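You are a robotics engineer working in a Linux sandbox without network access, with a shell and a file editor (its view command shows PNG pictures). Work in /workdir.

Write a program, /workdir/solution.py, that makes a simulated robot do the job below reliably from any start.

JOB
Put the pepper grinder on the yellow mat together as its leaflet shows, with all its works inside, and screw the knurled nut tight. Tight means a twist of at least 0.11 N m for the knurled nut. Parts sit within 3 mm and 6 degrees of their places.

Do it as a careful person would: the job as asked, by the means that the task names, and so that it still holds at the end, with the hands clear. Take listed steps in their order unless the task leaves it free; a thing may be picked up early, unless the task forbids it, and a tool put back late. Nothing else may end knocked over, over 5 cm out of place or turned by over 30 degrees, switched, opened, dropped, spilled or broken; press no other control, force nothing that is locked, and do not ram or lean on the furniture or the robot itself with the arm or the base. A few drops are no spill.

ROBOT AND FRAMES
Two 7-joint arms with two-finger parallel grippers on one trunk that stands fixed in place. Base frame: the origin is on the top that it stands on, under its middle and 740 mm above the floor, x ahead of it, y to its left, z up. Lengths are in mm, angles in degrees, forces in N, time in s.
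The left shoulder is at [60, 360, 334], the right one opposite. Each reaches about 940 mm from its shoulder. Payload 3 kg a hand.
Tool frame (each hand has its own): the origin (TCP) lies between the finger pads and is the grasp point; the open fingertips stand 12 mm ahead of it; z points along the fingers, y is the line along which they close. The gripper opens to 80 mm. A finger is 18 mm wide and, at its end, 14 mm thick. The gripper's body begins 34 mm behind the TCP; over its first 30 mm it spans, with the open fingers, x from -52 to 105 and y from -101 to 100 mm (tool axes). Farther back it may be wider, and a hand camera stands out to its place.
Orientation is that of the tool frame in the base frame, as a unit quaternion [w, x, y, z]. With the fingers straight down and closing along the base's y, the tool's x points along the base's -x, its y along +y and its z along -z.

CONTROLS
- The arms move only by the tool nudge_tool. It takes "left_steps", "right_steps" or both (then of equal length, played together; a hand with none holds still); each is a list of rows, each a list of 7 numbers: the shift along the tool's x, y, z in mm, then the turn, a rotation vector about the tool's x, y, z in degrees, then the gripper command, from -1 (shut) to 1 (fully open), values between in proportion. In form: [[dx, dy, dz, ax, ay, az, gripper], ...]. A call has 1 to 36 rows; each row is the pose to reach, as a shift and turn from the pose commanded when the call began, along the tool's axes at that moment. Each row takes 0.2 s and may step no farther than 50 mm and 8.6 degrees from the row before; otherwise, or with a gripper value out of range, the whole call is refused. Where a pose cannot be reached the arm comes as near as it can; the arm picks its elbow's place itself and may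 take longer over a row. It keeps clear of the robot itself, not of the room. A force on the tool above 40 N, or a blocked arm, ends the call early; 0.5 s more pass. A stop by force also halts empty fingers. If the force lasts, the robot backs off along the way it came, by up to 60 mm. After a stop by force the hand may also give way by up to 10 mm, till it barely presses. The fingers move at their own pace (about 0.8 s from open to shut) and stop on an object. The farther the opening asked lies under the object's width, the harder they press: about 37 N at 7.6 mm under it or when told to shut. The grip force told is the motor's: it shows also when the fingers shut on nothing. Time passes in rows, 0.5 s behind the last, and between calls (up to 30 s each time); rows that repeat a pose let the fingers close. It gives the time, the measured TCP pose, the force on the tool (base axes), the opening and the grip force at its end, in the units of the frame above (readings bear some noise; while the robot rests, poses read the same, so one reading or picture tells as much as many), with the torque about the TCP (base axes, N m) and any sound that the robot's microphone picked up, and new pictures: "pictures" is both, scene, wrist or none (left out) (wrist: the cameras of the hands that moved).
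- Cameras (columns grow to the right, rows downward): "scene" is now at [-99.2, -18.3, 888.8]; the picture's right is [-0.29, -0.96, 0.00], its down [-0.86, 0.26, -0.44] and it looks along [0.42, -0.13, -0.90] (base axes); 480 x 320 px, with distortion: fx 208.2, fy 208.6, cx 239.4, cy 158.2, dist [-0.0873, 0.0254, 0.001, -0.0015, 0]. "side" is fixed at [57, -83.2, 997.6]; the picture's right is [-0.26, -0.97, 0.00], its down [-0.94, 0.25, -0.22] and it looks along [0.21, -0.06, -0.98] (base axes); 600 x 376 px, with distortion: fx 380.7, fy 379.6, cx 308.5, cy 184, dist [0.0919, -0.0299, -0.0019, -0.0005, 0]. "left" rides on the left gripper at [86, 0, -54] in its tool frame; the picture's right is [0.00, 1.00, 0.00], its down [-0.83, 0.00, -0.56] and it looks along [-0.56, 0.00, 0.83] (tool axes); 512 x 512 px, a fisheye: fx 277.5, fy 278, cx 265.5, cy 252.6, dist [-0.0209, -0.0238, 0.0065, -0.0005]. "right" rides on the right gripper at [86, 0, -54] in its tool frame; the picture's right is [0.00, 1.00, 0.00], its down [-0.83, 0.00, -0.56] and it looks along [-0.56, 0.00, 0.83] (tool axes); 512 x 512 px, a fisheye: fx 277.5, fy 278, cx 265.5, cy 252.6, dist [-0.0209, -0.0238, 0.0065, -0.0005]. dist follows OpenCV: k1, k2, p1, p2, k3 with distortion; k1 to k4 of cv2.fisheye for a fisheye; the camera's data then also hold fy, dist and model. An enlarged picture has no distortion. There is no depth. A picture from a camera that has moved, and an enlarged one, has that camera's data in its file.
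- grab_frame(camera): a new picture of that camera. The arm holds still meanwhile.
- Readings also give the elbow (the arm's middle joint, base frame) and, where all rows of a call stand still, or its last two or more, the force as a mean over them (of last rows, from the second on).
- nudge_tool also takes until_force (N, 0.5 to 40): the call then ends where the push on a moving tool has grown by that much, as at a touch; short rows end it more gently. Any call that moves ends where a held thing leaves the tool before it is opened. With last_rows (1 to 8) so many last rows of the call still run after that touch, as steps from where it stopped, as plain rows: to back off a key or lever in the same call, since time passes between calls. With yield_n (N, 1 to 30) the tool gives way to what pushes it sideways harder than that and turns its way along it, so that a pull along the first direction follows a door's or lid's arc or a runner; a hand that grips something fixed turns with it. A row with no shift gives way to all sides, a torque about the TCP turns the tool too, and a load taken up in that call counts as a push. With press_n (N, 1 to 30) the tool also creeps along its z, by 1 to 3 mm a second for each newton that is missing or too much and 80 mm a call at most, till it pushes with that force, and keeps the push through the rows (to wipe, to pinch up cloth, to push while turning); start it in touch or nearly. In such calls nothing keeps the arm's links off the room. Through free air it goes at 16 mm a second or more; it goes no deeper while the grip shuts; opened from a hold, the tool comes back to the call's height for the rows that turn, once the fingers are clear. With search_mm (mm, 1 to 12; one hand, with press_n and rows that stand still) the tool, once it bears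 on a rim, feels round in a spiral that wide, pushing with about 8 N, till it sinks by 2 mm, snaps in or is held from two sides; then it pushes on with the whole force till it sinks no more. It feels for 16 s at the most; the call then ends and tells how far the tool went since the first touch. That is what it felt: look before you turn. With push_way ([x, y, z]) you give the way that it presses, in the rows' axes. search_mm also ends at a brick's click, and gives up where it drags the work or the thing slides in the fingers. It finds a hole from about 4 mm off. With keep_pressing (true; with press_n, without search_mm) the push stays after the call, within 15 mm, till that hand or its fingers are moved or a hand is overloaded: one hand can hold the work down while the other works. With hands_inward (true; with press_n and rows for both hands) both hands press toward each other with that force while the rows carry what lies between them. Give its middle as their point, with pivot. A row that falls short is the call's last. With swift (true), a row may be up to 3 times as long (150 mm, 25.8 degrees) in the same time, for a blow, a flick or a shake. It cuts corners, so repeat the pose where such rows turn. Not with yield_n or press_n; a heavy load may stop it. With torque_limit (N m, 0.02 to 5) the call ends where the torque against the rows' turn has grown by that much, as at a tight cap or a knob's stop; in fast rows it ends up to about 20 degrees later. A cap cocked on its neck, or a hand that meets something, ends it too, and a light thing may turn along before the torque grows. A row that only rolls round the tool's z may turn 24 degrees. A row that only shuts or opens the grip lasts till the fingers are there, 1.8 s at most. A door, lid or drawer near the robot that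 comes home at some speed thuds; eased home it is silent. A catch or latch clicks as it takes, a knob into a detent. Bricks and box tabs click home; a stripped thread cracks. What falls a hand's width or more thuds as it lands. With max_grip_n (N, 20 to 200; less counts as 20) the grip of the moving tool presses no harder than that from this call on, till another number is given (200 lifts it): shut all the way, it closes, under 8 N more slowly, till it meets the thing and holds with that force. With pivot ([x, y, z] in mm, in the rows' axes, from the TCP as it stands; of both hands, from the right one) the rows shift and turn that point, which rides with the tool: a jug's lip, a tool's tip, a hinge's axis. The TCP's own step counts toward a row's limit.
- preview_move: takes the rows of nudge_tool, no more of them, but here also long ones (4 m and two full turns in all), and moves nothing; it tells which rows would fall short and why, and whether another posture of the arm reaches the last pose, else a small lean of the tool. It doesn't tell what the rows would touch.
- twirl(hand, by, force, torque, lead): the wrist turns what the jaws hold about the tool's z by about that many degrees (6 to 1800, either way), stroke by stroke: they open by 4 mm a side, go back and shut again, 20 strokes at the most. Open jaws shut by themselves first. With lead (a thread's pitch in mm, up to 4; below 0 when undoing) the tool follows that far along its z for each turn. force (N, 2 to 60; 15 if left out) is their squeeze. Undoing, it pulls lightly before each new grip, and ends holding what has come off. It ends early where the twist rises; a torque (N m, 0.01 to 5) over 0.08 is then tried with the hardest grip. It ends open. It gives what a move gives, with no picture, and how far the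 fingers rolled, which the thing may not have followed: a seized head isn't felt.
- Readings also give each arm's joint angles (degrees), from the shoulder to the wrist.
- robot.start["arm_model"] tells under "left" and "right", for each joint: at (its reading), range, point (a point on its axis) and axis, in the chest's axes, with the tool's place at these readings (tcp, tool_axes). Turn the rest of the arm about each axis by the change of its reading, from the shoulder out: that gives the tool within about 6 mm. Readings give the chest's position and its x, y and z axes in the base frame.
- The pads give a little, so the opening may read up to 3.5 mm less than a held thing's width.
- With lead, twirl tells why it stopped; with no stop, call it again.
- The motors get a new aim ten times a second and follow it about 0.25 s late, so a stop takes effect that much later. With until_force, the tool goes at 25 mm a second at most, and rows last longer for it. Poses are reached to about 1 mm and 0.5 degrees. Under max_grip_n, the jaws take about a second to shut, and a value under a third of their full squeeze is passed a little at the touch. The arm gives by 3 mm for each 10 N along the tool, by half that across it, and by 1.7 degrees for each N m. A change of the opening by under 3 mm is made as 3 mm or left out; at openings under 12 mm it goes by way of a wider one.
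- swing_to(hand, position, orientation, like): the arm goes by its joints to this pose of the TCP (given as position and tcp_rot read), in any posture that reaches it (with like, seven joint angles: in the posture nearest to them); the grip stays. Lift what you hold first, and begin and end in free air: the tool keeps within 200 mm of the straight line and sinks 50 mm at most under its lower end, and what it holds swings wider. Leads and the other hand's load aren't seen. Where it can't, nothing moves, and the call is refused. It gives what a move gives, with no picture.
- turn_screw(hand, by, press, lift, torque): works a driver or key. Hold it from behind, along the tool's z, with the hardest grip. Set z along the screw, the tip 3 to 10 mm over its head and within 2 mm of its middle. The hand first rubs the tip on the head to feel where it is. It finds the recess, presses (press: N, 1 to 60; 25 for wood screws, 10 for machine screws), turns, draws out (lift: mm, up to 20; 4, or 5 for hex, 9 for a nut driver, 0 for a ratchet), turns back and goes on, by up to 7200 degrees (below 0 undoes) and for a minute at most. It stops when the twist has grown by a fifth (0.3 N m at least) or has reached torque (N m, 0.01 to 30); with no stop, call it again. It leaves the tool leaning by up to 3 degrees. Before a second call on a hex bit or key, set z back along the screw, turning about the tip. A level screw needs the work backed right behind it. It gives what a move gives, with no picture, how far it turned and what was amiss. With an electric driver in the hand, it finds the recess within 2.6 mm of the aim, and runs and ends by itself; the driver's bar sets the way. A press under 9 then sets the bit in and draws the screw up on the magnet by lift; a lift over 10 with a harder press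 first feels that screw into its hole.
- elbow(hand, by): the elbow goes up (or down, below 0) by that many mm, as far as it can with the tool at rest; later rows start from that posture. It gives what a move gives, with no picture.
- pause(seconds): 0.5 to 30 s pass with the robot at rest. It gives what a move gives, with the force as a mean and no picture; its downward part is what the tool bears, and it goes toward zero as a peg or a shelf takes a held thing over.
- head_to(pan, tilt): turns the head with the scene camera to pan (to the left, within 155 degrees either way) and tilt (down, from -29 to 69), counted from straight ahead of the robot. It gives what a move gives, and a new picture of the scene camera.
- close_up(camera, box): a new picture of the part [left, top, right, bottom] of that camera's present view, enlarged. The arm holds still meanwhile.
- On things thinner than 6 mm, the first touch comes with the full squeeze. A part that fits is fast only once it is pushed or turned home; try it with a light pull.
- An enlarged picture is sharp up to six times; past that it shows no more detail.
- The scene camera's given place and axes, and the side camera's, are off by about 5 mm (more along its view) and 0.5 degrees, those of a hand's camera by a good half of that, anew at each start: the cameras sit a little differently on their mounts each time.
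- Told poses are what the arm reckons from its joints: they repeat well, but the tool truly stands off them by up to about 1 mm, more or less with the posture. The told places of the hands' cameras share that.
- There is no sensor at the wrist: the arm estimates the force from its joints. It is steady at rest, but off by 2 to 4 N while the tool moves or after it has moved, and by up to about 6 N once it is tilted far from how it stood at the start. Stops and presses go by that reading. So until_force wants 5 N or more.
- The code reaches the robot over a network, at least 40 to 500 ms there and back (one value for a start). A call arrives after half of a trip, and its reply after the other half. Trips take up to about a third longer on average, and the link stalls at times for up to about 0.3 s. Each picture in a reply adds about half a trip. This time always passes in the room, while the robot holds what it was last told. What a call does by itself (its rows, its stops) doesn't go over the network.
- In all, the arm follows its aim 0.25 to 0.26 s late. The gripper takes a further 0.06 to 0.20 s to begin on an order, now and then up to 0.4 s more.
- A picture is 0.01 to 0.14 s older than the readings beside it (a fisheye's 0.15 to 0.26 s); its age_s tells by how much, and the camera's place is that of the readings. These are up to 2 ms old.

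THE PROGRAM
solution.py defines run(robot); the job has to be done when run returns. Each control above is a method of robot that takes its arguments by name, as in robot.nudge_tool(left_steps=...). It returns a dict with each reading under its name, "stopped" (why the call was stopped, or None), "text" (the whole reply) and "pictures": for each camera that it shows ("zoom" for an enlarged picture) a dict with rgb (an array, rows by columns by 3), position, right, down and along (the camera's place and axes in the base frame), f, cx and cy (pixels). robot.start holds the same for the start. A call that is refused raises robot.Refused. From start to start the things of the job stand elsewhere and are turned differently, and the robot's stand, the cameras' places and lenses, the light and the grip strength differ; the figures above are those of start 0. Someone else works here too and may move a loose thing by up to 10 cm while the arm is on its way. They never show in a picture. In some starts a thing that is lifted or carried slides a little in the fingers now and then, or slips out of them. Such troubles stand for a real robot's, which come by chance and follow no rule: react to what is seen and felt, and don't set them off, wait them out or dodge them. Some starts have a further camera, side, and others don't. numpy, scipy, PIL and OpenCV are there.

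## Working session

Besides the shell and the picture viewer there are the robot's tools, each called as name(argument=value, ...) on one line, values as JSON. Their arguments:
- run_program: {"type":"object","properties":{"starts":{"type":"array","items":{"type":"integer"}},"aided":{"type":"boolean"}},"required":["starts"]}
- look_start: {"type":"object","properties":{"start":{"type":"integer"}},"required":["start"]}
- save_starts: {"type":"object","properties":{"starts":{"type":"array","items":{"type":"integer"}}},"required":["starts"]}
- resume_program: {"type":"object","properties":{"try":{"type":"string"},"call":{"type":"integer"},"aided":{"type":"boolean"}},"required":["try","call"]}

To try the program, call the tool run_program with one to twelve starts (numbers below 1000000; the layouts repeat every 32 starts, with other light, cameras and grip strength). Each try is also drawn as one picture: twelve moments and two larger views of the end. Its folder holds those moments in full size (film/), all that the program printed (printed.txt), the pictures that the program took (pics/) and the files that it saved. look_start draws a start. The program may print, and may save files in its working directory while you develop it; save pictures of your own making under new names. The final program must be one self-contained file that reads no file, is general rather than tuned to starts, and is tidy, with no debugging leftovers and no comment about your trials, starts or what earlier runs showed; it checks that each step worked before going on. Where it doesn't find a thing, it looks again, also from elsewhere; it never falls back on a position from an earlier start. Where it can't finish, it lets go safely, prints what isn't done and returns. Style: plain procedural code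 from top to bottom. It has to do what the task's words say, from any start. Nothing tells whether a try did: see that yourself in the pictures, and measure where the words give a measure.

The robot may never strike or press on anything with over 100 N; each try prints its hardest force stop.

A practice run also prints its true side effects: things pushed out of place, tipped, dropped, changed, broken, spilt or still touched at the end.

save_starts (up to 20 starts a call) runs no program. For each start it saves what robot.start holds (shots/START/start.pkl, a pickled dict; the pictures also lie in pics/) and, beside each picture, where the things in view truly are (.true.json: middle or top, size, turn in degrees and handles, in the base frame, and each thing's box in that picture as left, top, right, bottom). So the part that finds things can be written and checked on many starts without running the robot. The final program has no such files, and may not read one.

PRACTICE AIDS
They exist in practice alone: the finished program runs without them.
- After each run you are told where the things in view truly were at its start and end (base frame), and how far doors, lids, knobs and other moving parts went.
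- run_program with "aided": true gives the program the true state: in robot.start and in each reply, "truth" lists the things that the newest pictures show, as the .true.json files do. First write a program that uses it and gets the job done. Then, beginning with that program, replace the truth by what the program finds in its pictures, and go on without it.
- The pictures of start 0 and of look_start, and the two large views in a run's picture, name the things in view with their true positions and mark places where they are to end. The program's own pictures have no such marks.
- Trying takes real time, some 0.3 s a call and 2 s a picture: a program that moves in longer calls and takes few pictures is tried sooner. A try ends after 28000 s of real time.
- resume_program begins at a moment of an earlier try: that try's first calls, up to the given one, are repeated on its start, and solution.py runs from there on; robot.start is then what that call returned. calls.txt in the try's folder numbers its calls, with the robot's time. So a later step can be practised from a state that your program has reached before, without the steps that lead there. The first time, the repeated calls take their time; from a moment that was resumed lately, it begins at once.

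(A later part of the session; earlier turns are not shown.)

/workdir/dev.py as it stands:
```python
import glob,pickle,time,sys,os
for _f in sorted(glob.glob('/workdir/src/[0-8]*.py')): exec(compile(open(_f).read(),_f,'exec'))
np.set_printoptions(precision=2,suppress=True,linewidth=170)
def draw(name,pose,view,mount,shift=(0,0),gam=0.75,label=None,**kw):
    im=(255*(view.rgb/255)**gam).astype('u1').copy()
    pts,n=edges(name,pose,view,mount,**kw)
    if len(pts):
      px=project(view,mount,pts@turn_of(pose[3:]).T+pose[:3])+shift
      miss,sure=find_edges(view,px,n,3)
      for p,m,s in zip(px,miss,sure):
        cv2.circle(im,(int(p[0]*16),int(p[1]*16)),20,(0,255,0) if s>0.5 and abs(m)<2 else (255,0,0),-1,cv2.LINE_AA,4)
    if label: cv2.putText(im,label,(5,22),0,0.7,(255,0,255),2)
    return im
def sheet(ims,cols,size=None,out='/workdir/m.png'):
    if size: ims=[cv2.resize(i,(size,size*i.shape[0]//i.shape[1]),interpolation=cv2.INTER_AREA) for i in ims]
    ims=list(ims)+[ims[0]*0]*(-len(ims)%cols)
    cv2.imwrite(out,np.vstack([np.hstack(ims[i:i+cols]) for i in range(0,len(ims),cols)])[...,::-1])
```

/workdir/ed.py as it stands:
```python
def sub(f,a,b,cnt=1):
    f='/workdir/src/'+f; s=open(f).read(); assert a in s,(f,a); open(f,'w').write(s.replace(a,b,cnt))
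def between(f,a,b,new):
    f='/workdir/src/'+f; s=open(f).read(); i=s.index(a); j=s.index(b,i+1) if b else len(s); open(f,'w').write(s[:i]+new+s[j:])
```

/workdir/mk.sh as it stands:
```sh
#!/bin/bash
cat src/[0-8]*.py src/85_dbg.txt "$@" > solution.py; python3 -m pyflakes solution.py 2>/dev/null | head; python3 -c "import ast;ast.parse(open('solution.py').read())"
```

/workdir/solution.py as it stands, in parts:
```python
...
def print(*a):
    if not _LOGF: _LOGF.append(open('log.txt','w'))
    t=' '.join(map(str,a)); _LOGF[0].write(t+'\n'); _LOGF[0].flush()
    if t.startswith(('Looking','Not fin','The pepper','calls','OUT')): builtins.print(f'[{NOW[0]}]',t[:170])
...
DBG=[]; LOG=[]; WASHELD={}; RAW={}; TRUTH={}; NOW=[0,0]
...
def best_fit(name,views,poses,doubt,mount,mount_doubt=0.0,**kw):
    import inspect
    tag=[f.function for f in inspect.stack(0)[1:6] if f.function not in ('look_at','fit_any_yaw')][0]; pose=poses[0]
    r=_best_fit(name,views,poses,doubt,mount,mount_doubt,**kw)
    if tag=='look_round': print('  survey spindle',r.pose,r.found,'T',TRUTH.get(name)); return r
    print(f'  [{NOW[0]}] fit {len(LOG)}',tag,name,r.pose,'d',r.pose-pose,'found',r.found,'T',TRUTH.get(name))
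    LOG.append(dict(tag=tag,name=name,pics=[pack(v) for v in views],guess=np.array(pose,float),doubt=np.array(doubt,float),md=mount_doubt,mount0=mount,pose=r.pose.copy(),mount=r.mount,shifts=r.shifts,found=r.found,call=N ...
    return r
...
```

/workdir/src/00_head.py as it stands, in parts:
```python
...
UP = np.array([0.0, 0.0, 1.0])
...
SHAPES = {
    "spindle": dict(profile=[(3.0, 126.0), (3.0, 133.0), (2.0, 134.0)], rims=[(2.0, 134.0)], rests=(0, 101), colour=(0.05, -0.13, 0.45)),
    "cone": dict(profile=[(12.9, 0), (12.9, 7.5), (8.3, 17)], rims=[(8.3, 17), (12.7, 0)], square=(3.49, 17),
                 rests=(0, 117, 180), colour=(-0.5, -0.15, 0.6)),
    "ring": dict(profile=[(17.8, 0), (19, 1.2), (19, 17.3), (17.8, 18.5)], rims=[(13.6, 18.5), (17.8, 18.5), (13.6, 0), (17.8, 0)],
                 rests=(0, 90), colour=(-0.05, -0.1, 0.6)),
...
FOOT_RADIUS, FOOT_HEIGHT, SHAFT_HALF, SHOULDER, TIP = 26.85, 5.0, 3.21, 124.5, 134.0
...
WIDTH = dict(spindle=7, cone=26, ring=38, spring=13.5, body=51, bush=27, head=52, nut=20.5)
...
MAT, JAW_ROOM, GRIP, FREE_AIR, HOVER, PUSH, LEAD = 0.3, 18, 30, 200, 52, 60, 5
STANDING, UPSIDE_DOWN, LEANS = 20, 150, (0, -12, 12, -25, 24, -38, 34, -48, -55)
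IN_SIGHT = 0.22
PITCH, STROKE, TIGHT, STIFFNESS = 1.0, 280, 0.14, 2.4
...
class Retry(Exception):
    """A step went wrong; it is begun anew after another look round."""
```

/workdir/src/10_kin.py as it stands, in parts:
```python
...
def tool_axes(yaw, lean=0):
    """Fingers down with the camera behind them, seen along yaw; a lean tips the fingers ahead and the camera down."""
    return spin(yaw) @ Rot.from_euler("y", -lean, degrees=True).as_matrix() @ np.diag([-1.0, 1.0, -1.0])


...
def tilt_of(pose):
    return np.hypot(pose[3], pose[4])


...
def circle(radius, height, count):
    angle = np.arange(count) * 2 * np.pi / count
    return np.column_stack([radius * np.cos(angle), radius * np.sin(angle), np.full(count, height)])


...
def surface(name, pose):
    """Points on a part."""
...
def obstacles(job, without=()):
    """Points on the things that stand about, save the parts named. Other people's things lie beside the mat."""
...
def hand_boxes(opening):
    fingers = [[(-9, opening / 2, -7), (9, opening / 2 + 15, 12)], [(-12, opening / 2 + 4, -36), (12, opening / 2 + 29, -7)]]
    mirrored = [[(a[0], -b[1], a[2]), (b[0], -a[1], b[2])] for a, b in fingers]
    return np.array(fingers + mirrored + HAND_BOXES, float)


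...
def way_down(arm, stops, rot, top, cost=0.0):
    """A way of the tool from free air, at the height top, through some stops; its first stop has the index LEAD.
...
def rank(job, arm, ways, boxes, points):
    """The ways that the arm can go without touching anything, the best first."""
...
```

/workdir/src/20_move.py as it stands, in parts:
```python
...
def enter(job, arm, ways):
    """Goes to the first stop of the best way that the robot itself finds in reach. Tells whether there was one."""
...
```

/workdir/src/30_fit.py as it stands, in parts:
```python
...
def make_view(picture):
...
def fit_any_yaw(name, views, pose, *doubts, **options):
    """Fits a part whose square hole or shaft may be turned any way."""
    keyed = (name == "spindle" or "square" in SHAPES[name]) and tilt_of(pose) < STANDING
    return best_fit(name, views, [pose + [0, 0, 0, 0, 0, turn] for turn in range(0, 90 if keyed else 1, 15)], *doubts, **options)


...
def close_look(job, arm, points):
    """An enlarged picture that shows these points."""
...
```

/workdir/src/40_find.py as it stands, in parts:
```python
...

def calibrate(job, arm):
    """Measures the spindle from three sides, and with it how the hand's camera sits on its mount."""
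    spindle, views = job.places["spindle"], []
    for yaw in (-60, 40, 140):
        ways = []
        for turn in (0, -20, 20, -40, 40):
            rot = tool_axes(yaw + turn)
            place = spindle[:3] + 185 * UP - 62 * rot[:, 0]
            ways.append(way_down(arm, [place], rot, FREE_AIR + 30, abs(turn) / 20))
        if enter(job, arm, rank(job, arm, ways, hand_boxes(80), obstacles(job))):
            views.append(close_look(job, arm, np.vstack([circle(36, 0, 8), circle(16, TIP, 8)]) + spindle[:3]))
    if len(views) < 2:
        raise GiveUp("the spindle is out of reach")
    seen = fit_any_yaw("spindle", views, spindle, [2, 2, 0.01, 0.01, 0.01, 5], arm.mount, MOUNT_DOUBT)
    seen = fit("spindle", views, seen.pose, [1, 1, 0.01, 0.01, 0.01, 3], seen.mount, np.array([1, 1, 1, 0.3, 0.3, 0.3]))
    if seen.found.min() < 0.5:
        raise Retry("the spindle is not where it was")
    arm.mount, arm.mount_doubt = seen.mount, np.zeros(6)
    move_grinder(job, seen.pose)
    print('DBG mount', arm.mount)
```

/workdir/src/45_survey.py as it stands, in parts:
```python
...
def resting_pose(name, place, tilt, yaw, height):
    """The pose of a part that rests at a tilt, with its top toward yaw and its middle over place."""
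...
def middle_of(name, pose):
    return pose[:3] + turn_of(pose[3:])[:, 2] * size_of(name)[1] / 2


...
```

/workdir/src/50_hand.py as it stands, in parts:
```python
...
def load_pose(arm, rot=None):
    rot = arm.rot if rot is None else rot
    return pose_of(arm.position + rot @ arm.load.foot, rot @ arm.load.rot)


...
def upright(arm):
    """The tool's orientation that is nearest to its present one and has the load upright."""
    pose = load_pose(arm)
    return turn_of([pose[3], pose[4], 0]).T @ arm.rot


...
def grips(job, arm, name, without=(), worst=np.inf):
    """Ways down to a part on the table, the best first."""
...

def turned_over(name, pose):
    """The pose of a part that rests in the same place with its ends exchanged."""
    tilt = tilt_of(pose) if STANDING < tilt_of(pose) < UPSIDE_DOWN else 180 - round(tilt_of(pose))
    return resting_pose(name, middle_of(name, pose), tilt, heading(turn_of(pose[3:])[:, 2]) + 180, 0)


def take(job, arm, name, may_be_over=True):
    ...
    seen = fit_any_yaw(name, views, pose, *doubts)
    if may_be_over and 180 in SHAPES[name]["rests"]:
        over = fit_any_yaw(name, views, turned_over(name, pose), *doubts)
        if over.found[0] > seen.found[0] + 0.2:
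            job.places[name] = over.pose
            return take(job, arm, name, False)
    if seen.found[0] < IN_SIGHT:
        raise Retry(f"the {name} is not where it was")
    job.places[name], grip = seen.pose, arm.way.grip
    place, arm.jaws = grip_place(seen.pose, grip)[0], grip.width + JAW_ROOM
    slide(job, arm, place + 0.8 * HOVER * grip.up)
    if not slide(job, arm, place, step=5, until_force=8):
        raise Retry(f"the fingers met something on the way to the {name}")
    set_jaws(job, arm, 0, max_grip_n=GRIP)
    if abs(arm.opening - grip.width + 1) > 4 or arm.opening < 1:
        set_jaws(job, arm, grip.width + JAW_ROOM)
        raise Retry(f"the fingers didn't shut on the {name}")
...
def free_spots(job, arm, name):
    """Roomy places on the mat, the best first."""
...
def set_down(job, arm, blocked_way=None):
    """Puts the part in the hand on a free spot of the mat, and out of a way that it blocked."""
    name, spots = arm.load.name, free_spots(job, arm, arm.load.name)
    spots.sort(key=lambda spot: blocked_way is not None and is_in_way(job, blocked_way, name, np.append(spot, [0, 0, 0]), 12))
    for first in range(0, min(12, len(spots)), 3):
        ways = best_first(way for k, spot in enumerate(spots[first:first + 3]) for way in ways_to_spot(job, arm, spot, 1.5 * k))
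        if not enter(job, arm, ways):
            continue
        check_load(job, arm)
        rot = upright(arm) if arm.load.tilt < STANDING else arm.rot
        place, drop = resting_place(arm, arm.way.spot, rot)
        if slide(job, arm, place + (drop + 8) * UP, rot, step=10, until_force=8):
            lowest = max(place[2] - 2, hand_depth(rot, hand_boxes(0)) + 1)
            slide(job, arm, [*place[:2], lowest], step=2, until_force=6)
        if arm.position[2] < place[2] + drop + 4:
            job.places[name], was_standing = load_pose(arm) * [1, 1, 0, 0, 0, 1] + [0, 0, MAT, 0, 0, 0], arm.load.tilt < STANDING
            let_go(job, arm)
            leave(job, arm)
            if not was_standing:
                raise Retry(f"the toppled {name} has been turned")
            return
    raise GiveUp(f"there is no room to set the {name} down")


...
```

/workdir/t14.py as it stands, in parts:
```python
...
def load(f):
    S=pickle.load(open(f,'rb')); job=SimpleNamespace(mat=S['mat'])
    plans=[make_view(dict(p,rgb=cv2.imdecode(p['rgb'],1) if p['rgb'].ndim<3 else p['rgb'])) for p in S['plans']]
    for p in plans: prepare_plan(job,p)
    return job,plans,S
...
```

View /workdir/m.png

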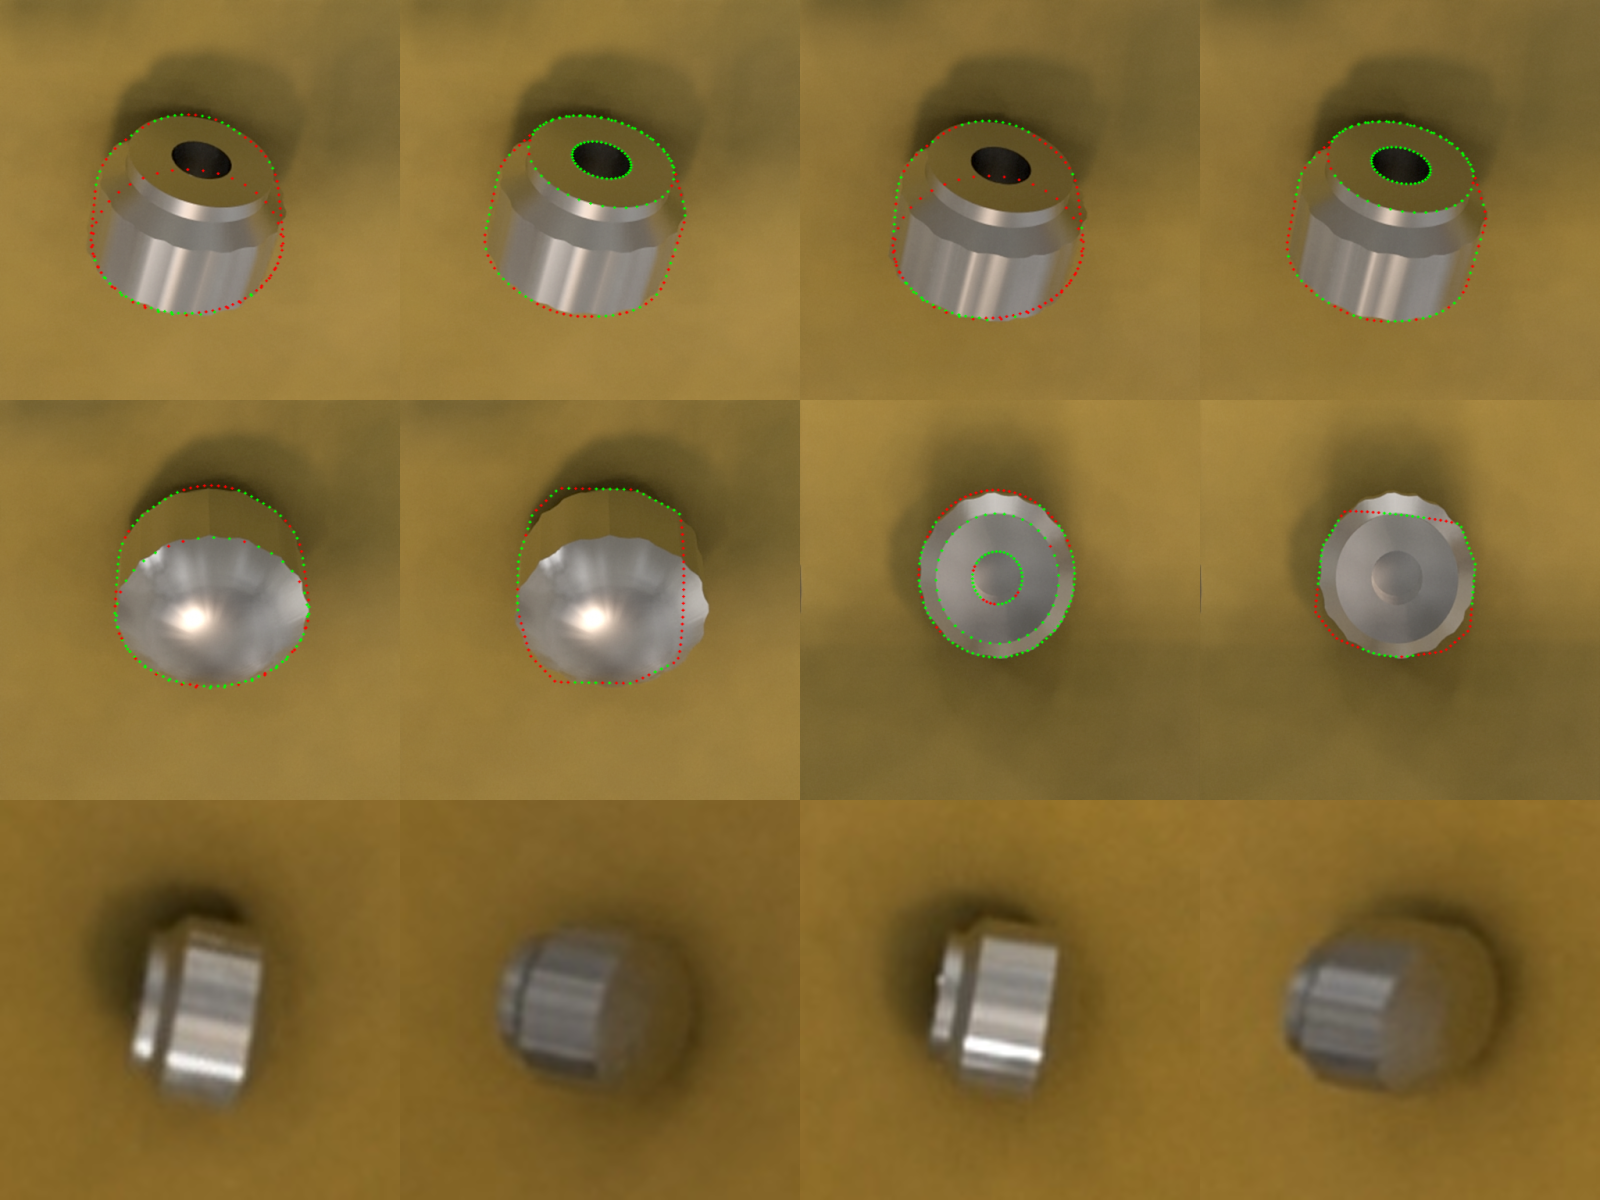

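```bash
cd /workdir && python3 - <<'E'
from ed import *
between('50_hand.py','def turned_over(','    job.places[name], grip = seen.pose','''def examine(job, arm, name, view):
    """Makes sure, with pictures from more sides, in which of its ways a part rests."""
    pose, middle, rivals = job.places[name], middle_of(name, job.places[name]), []
    points = surface(name, pose)
    views = [view] + views_round(job, arm, points, 0, points[:, 2].max() + np.array([50, 90, 140]))
    doubts = [3, 3, 0.5, 0.01, 0.01, 10], arm.mount, arm.mount_doubt
    for tilt in SHAPES[name]["rests"]:
        yaws = range(0, 360, 20 if tilt % 180 else 360)
        rivals += [fit_any_yaw(name, views, resting_pose(name, middle, tilt, yaw, 0), *doubts) for yaw in yaws]
    seen = fit_any_yaw(name, views, pose, *doubts)
    job.places[name] = max([seen] + rivals, key=lambda rival: rival.found.mean() + 0.07 * (rival is seen)).pose


def take(job, arm, name, examined=False):
    """Grips a part on the table and lifts it into free air. Tells whether there was a way to it."""
    arm.jaws, pose = WIDTH[name] + JAW_ROOM, job.places[name]
    if not enter(job, arm, grips(job, arm, name)):
        return False
    view = close_look(job, arm, surface(name, pose))
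    seen = fit_any_yaw(name, [view], pose, [3, 3, 0.5, 0.01, 0.01, 5], arm.mount, arm.mount_doubt)
    if seen.found[0] < PLAIN and not examined:
        examine(job, arm, name, view)
        return take(job, arm, name, True)
    if seen.found[0] < IN_SIGHT:
        raise Retry(f"the {name} is not where it was")
''')
sub('00_head.py','IN_SIGHT = 0.22','IN_SIGHT, PLAIN = 0.22, 0.7')
between('40_find.py','def calibrate(','    if len(views) < 2','''def views_round(job, arm, points, past, heights):
    """Enlarged pictures of some points from up to three sides, with the hand so far past them and at one of these heights."""
    arm.jaws, middle, views = 80, points.mean(0) * [1, 1, 0], []
    for yaw in (-60, 40, 140):
        ways = []
        for turn, height in product((0, -20, 20, -40, 40), heights):
            rot = tool_axes(yaw + turn)
            ways.append(way_down(arm, [middle + height * UP - past * rot[:, 0]], rot, FREE_AIR + 30, abs(turn) / 20 + height / 30))
        if enter(job, arm, rank(job, arm, ways, hand_boxes(80), obstacles(job))):
            views.append(close_look(job, arm, points))
    return views


def calibrate(job, arm):
    """Measures the spindle from three sides, and with it how the hand's camera sits on its mount."""
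    spindle = job.places["spindle"]
    views = views_round(job, arm, np.vstack([circle(36, 0, 8), circle(16, TIP, 8)]) + spindle[:3], 62, [185])
''')
E
cat > t23.py <<'E'
from dev import *
for f in sorted(glob.glob('runs/03[3-9]*/log.pkl')+glob.glob('runs/0[4-9]*/log.pkl')):
    L=pickle.load(open(f,'rb'))
    for i,l in enumerate(L):
        n=l['name']
        if l['tag']!='take' or n not in sys.argv[1].split(',') or l['truth'] is None or l['found'][0]>0.7 or '045' in f or (n=='nut' and '037_start13' in f): continue
        v=[make_view(p) for p in l['pics']]; d=[3,3,0.5,0.01,0.01,10],l['mount0'],l['md']
        a=fit_any_yaw(n,v,l['guess'],*d); out={}
        for t in SHAPES[n]['rests']:
            out[t]=round(float(max(fit_any_yaw(n,v,resting_pose(n,middle_of(n,l['guess']),t,y,0),*d).found[0] for y in range(0,360,20 if t%180 else 360))),2)
        print(f[5:-8],i,n,'guess %.0f true %.0f'%(tilt_of(l['guess']),l['truth'][4]),a.found,out,flush=True)
E
(python3 t23.py cone,ring,bush,head > /tmp/b1.txt & python3 t23.py nut,spring,body,spindle > /tmp/b2.txt; wait); cat /tmp/b1.txt /tmp/b2.txt
```

```text
033_start0 4 cone guess 0 true 0 [0.34] {0: 0.34, 117: 0.18, 180: 0.11}
033_start1 1 cone guess 0 true 0 [0.41] {0: 0.45, 117: 0.27, 180: 0.26}
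033_start1 7 ring guess 0 true 0 [0.02] {0: 0.02, 90: 0.06}
033_start4 1 cone guess 0 true 0 [0.53] {0: 0.53, 117: 0.28, 180: 0.23}
033_start4 4 cone guess 0 true 0 [0.47] {0: 0.47, 117: 0.33, 180: 0.25}
037_start0 4 cone guess 0 true 0 [0.37] {0: 0.36, 117: 0.2, 180: 0.1}
037_start0 6 cone guess 0 true 0 [0.37] {0: 0.37, 117: 0.14, 180: 0.11}
037_start1 1 cone guess 0 true 0 [0.43] {0: 0.44, 117: 0.27, 180: 0.28}
037_start13 1 cone guess 0 true 0 [0.5] {0: 0.5, 117: 0.34, 180: 0.3}
037_start15 4 cone guess 0 true 0 [0.51] {0: 0.51, 117: 0.32, 180: 0.25}
037_start8 4 cone guess 0 true 0 [0.56] {0: 0.55, 117: 0.21, 180: 0.16}
039_start13 1 cone guess 0 true 0 [0.48] {0: 0.48, 117: 0.31, 180: 0.29}
039_start2 4 cone guess 0 true 0 [0.52] {0: 0.52, 117: 0.24, 180: 0.18}
039_start8 4 cone guess 0 true 0 [0.59] {0: 0.59, 117: 0.24, 180: 0.14}
040_start0 10 cone guess 0 true 0 [0.4] {0: 0.4, 117: 0.17, 180: 0.14}
041_start14 13 cone guess 0 true 0 [0.56] {0: 0.55, 117: 0.37, 180: 0.25}
041_start7 5 bush guess 0 true 0 [0.34] {0: 0.33, 90: 0.27}
041_start7 7 ring guess 0 true 0 [0.35] {0: 0.35, 90: 0.28}
041_start7 9 head guess 0 true 0 [0.46] {0: 0.46, 95: 0.16, 124: 0.16, 141: 0.2, 159: 0.22, 180: 0.17}
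041_start7 12 cone guess 0 true 0 [0.52] {0: 0.52, 117: 0.22, 180: 0.13}
041_start9 17 cone guess 0 true 0 [0.01] {0: 0.01, 117: 0.02, 180: 0.01}
041_start9 19 cone guess 0 true 0 [0.59] {0: 0.6, 117: 0.29, 180: 0.22}
033_start0 16 spring guess 0 true 0 [0.61] {0: 0.61, 90: 0.39}
033_start0 23 body guess 92 true 92 [0.48] {0: 0.01, 92: 0.28, 180: 0.08}
033_start0 46 nut guess 0 true 0 [0.58] {0: 0.58, 90: 0.42, 180: 0.26}
033_start1 39 nut guess 0 true 0 [0.69] {0: 0.68, 90: 0.4, 180: 0.39}
033_start4 47 nut guess 0 true 0 [0.61] {0: 0.6, 90: 0.42, 180: 0.37}
033_start4 49 nut guess 0 true 0 [0.66] {0: 0.66, 90: 0.38, 180: 0.29}
037_start0 18 spring guess 0 true 0 [0.57] {0: 0.57, 90: 0.36}
037_start1 38 nut guess 0 true 0 [0.74] {0: 0.75, 90: 0.38, 180: 0.43}
037_start1 41 nut guess 0 true 0 [0.72] {0: 0.7, 90: 0.38, 180: 0.31}
037_start15 41 nut guess 0 true 0 [0.54] {0: 0.53, 90: 0.4, 180: 0.39}
037_start15 44 nut guess 0 true 0 [0.62] {0: 0.66, 90: 0.37, 180: 0.28}
039_start13 38 nut guess 0 true 0 [0.78] {0: 0.77, 90: 0.5, 180: 0.35}
039_start13 41 nut guess 0 true 0 [0.64] {0: 0.68, 90: 0.38, 180: 0.33}
039_start2 17 spring guess 0 true 0 [0.68] {0: 0.68, 90: 0.39}
039_start2 42 nut guess 0 true 0 [0.6] {0: 0.6, 90: 0.36, 180: 0.29}
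039_start8 43 nut guess 0 true 0 [0.51] {0: 0.53, 90: 0.34, 180: 0.28}
039_start8 46 nut guess 0 true 0 [0.56] {0: 0.57, 90: 0.4, 180: 0.32}
040_start0 0 spindle guess 101 true 101 [0.51] {0: 0.08, 101: 0.57}
041_start14 0 nut guess 0 true 0 [0.62] {0: 0.62, 90: 0.35, 180: 0.34}
041_start14 6 spring guess 0 true 0 [0.65] {0: 0.67, 90: 0.46}
041_start14 28 spring guess 90 true 90 [0.36] {0: 0.29, 90: 0.36}
041_start14 56 nut guess 0 true 0 [0.75] {0: 0.75, 90: 0.41, 180: 0.34}
041_start7 3 body guess 0 true 0 [0.62] {0: 0.62, 92: 0.26, 180: 0.34}
041_start7 30 body guess 92 true 92 [0.57] {0: 0.17, 92: 0.55, 180: 0.12}
041_start7 65 nut guess 0 true 0 [0.75] {0: 0.74, 90: 0.4, 180: 0.41}
041_start7 68 nut guess 0 true 0 [0.66] {0: 0.66, 90: 0.39, 180: 0.35}
041_start9 37 body guess 92 true 92 [0.51] {0: 0.24, 92: 0.39, 180: 0.14}
041_start9 59 nut guess 0 true 0 [0.61] {0: 0.62, 90: 0.41, 180: 0.31}
042_start0 2 body guess 92 true 92 [0.57] {0: 0.13, 92: 0.56, 180: 0.05}
043_start2 0 nut guess 0 true 0 [0.55] {0: 0.54, 90: 0.35, 180: 0.31}
044_start13 0 nut guess 0 true 180 [0.48] {0: 0.49, 90: 0.44, 180: 0.81}
```

```bash
cd /workdir && python3 - <<'E'
from ed import *
sub('50_hand.py','''    seen = fit_any_yaw(name, views, pose, *doubts)
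    job.places[name] = max([seen] + rivals, key=lambda rival: rival.found.mean() + 0.07 * (rival is seen)).pose
''','''    expected = fit_any_yaw(name, views, pose, *doubts)
    seen = max([expected] + rivals, key=lambda rival: rival.found.mean() + 0.07 * (rival is expected))
    print('DBG examined', name, seen.pose, seen.found, expected.found, TRUTH.get(name))
    if seen.found.mean() < IN_SIGHT:
        raise Retry(f"the {name} is not where it was")
    job.places[name] = seen.pose
''')
sub('85_dbg.txt',"    if tag=='look_round'","    if tag in('examine','<listcomp>'): return r\n    if tag=='look_round'")
E
./mk.sh src/94_head.txt /tmp/p.txt
cat > lg.sh <<'E'
#!/bin/bash
grep -v "REFUSED\|DBG found\|DBG grinder\|survey [0-9]" runs/$1/log.txt | sed 's/np.float64//g; s/; the commanded pose.*//' | grep -v "${2:-zzzz}" | cut -c1-${3:-200}
E
chmod +x lg.sh
```

```text
(no output)
```

resume_program(try="037_start2", call=42, aided=true)

```text
start 2: the program ran to its end; ended at 263 s after 95 calls; force stops 0; side effects: none; picture: runs/046_start2/film.png
truly, at the start (base frame, mm): grinder spindle middle [257.0, -257.0, 67.0], turned 83.0 degrees; grinding cone middle [374.0, -383.0, 9.0], turned 131.0 degrees; grinding ring middle [421.0, -452.0, 9.0], turned 75.0 degrees; grinder spring middle [288.0, -135.0, 10.0], turned -5.0 degrees; grinder body middle [452.0, -348.0, 43.0], turned -88.0 degrees; guide bush middle [356.0, -279.0, 6.0], turned 93.0 degrees; grinder head middle [249.0, -429.0, 18.0], turned -42.0 degrees; knurled nut middle [373.0, -219.0, 9.0], turned 7.0 degrees; leaflet middle [634.0, 195.0, 133.0], turned -90.0 degrees; leaflet middle [637.0, -288.0, 133.0], turned -91.0 degrees; cheese slate middle [425.0, -5.0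, 7.0], turned -90.0 degrees; goat cheese box middle [425.0, 80.0, 14.0], turned -80.0 degrees; leaflet middle [951.0, 5.0, 133.0], turned 90.0 degrees; cheese safe roof middle [290.0, 32.0, 16.0], turned -90.0 degrees
truly, at the end (base frame, mm): grinder spindle middle [377.0, -132.0, 15.0], turned -131.0 degrees; grinding cone middle [374.0, -383.0, 9.0], turned 131.0 degrees; grinding ring middle [421.0, -452.0, 9.0], turned 75.0 degrees; grinder spring middle [288.0, -135.0, 10.0], turned -5.0 degrees; grinder body middle [452.0, -348.0, 43.0], turned -88.0 degrees; guide bush middle [356.0, -279.0, 6.0], turned 93.0 degrees; grinder head middle [249.0, -429.0, 18.0], turned -42.0 degrees; knurled nut middle [373.0, -219.0, 9.0], turned 7.0 degrees; cheese safe roof middle [290.0, 32.0, 16.0], turned -90.0 degrees; cheese slate middle [425.0, -5.0, 7.0], turned -90.0 degrees; goat cheese box middle [425.0, 80.0, 14.0], turned -80.0 degrees; gauze panel middle [346.0, 350.0, 48.0], turned -90.0 degrees; gauze panel middle [388.0, 350.0, 48.0], turned -90.0 degrees; gauze panel middle [304.0, 350.0, 48.0], turned -90.0 degrees; gauze panel middle [262.0, 350.0, 48.0], turned -90.0 degrees; thumb nut middle [219.0, 160.0, 8.0], turned -90.0 degrees
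[0] OUT 54.0
[66] Not finished: there is no room to set the spindle down.
[94] calls 94 cpu 50.153360755
```

```bash
cd /workdir && ./lg.sh 046_start2 zzz 260; grep REFUSED runs/046_start2/log.txt | cut -c1-260 | head -20
```

```text
OUT 54.0
  survey spindle [ 255.42 -307.87   28.62   96.04  -31.25 -108.02] [0.47 0.6 ] T [ 235. -370.   15. -169.  101.]
  [31] enter #0 of 4 lean -22 arc cost 29.8 gap 13 [ 244.   -352.41   26.39] [ 12.  -2.  -3. 170. -20.  44. -54.]
  [32] fit 0 take spindle [ 257.12 -307.65   28.69   96.42  -30.08 -107.32] d [1.7  0.22 0.07 0.37 1.17 0.7 ] found [0.42] T [ 235. -370.   15. -169.  101.]
  [33] enter: none of 0
  [33] enter: none of 0
  [33] enter: none of 0
DBG examined spindle [ 257.11 -307.65   28.69   96.42  -30.06 -107.32] [0.42] [0.42] [ 235. -370.   15. -169.  101.]
  [36] enter #0 of 5 lean 33 arc cost 29.9 gap 14 [ 255.13 -314.     49.8 ] [   4.  -10.   -6.  172.   21.   51. -186.]
  [37] fit 1 take spindle [ 258.   -307.51   28.73   95.89  -31.71 -108.3 ] d [ 0.89  0.14  0.04 -0.53 -1.64 -0.98] found [0.52] T [ 235. -370.   15. -169.  101.]
  [43] fit 2 check_load spindle [ 368.04 -295.79  257.91  115.74  -10.65  -52.19] d [1.22 0.34 2.64 0.1  1.64 7.13] found [0.86] T [ 361. -355.  224. -168.  116.]
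  [47] enter #0 of 84 lean -24  cost 30.1 gap 25 [ 467.05 -204.59   35.91] [ 18.  18.   2. 132.  -0.  53.   1.]
  [48] fit 3 check_load spindle [ 450.71 -215.11   79.96  -84.92  -31.14  174.31] d [ 0.19 -0.1   0.45  0.04  0.02  0.01] found [0.85] T [ 427. -151.   75.   20.   90.]
  [50] >> nudge_tool ["stopped in row 4 (right hand): the force on the tool changed by as much as was asked
  [55] enter #0 of 115 lean -0  cost 31.8 gap 23 [ 491.97 -236.27   42.48] [ 15.  11.   1. 147.  -0.  21.  -4.]
  [56] fit 4 check_load spindle [ 480.7  -245.08   78.83  -84.85  -30.92  150.24] d [ 0.37  0.11  0.12  0.2  -0.07  0.13] found [0.79] T [ 458. -180.   74.   20.   90.]
  [58] >> nudge_tool ["stopped in row 3 (right hand): the force on the tool changed by as much as was asked
  [63] enter #0 of 47 lean -0  cost 32.5 gap 13 [317.6  -94.82  42.35] [  28.    2.   17.  161.   -3.   16. -172.]
  [64] fit 5 check_load spindle [325.05 -82.11  79.43  70.23  57.73 -10.37] d [ 0.26  0.39  0.3   1.07 -0.35 -0.61] found [0.8] T [ 367. -137.   73. -140.   90.]
  [66] >> nudge_tool ["stopped in row 4 (right hand): the force on the tool changed by as much as was asked
Not finished: there is no room to set the spindle down.
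  [71] enter #0 of 84 lean -24  cost 30.1 gap 25 [ 466.45 -204.47   35.09] [ 18.  19.   3. 132.  -1.  53.   1.]
  [72] fit 6 check_load spindle [ 450.04 -215.01   78.94  -85.06  -31.43  174.52] d [ 0.17 -0.19 -0.24  0.6  -0.52  0.47] found [0.84] T [ 426. -151.   73.   20.   90.]
  [74] >> nudge_tool ["stopped in row 4 (right hand): the force on the tool changed by as much as was asked
  [79] enter #0 of 115 lean -0  cost 31.8 gap 23 [ 491.76 -235.93   42.26] [ 15.  11.   1. 147.  -0.  22.  -4.]
  [80] fit 7 check_load spindle [ 480.97 -244.99   78.5   -85.    -30.38  149.94] d [ 0.4   0.34 -0.56  0.27  0.62 -0.27] found [0.77] T [ 459. -180.   73.   20.   90.]
  [82] >> nudge_tool ["stopped in row 4 (right hand): the force on the tool changed by as much as was asked
  [87] enter #0 of 49 lean -0  cost 32.4 gap 13 [318.13 -94.63  42.78] [  28.    2.   17.  161.   -2.   16. -173.]
  [88] fit 8 check_load spindle [314.2  -91.14  69.76  65.44  59.7  -61.36] d [-10.9   -8.74  -9.73  -4.05   2.08 -51.3 ] found [0.82] T [ 367. -137.   71. -140.   90.]
  [90] >> nudge_tool ["stopped in row 5 (right hand): the force on the tool changed by as much as was asked
While clearing away: the toppled spindle has been turned.
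calls 94 cpu 50.153360755
  [43] REFUSED swing_to it found no way there; nothing moved
```

View /workdir/runs/046_start2/film.png

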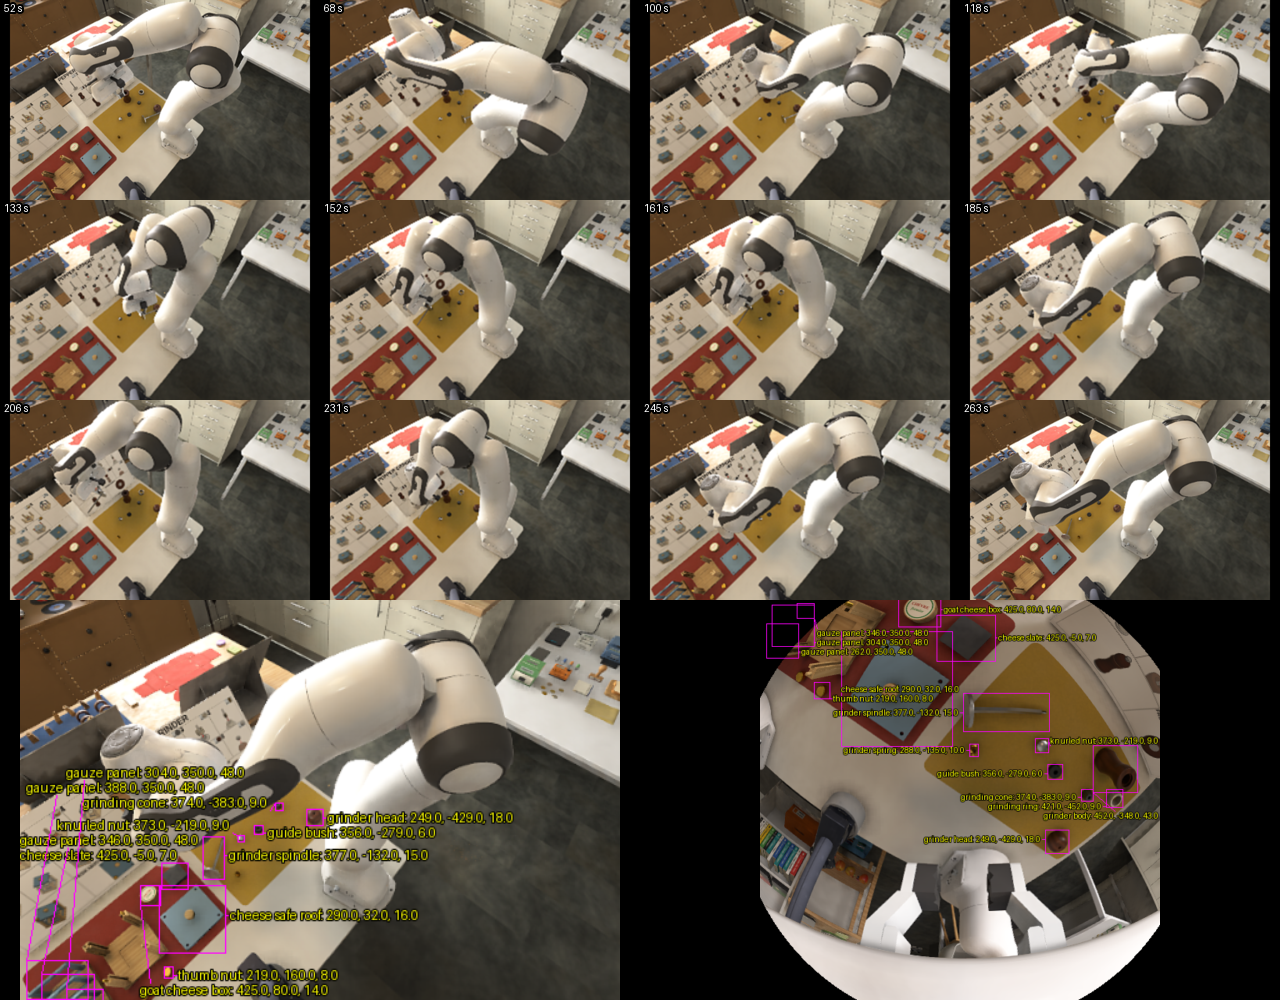

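```bash
cd /workdir && python3 - <<'E'
from ed import *
sub('50_hand.py','''        if arm.position[2] < place[2] + drop + 4:
            job.places[name], was_standing = load_pose(arm) * [1, 1, 0, 0, 0, 1] + [0, 0, MAT, 0, 0, 0], arm.load.tilt < STANDING
''','''        if arm.position[2] < place[2] + drop + (8 if was_standing else 16):
            job.places[name] = load_pose(arm) * [1, 1, 0, 0, 0, 1] + [0, 0, MAT, 0, 0, 0]
''')
sub('50_hand.py','''    name, spots = arm.load.name, free_spots(job, arm, arm.load.name)
''','''    name, spots, was_standing = arm.load.name, free_spots(job, arm, arm.load.name), arm.load.tilt < STANDING
''')
sub('50_hand.py','rot = upright(arm) if arm.load.tilt < STANDING else arm.rot','rot = upright(arm) if was_standing else arm.rot')
E
./mk.sh src/94_head.txt /tmp/p.txt
```

```text
(no output)
```

resume_program(try="037_start2", call=42, aided=true)

```text
start 2: the program ran to its end; ended at 1074 s after 546 calls; force stops 0; side effects: none; picture: runs/047_start2/film.png
truly, at the start (base frame, mm): grinder spindle middle [257.0, -257.0, 67.0], turned 83.0 degrees; grinding cone middle [374.0, -383.0, 9.0], turned 131.0 degrees; grinding ring middle [421.0, -452.0, 9.0], turned 75.0 degrees; grinder spring middle [288.0, -135.0, 10.0], turned -5.0 degrees; grinder body middle [452.0, -348.0, 43.0], turned -88.0 degrees; guide bush middle [356.0, -279.0, 6.0], turned 93.0 degrees; grinder head middle [249.0, -429.0, 18.0], turned -42.0 degrees; knurled nut middle [373.0, -219.0, 9.0], turned 7.0 degrees; leaflet middle [634.0, 195.0, 133.0], turned -90.0 degrees; leaflet middle [637.0, -288.0, 133.0], turned -91.0 degrees; cheese slate middle [425.0, -5.0, 7.0], turned -90.0 degrees; goat cheese box middle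 [425.0, 80.0, 14.0], turned -80.0 degrees; leaflet middle [951.0, 5.0, 133.0], turned 90.0 degrees; cheese safe roof middle [290.0, 32.0, 16.0], turned -90.0 degrees
truly, at the end (base frame, mm): grinder spindle middle [431.0, -154.0, 67.0], turned 109.0 degrees; grinding cone middle [431.0, -154.0, 15.0], turned 19.0 degrees; grinding ring middle [421.0, -452.0, 9.0], turned 75.0 degrees; grinder spring middle [288.0, -135.0, 10.0], turned -5.0 degrees; grinder body middle [358.0, -167.0, 43.0], turned 151.0 degrees; guide bush middle [356.0, -279.0, 6.0], turned 93.0 degrees; grinder head middle [249.0, -430.0, 18.0], turned -42.0 degrees; knurled nut middle [373.0, -219.0, 9.0], turned 7.0 degrees; leaflet middle [637.0, -288.0, 133.0], turned -91.0 degrees; cheese slate middle [425.0, -5.0, 7.0], turned -90.0 degrees; gauze panel middle [346.0, 350.0, 48.0], turned -90.0 degrees; gauze panel middle [388.0, 350.0, 48.0], turned -90.0 degrees; gauze panel middle [304.0, 350.0, 48.0], turned -90.0 degrees; goat cheese box middle [425.0, 80.0, 14.0], turned -80.0 degrees; gauze panel middle [262.0, 350.0, 48.0], turned -90.0 degrees; cheese safe roof middle [290.0, 32.0, 16.0], turned -90.0 degrees
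[0] OUT 54.0
[53] Looking round again: the toppled spindle has been turned.
[116] Looking round again: the toppled spindle has been turned.
[179] Looking round again: the toppled spindle has been turned.
[249] Looking round again: the cone slipped out of the fingers.
[307] Looking round again: the body had to make way.
[374] Looking round again: the cone slipped out of the fingers.
[454] Looking round again: the toppled cone has been turned.
[543] The pepper grinder is put together and its nut is tight.
[545] calls 545 cpu 246.80490677
```

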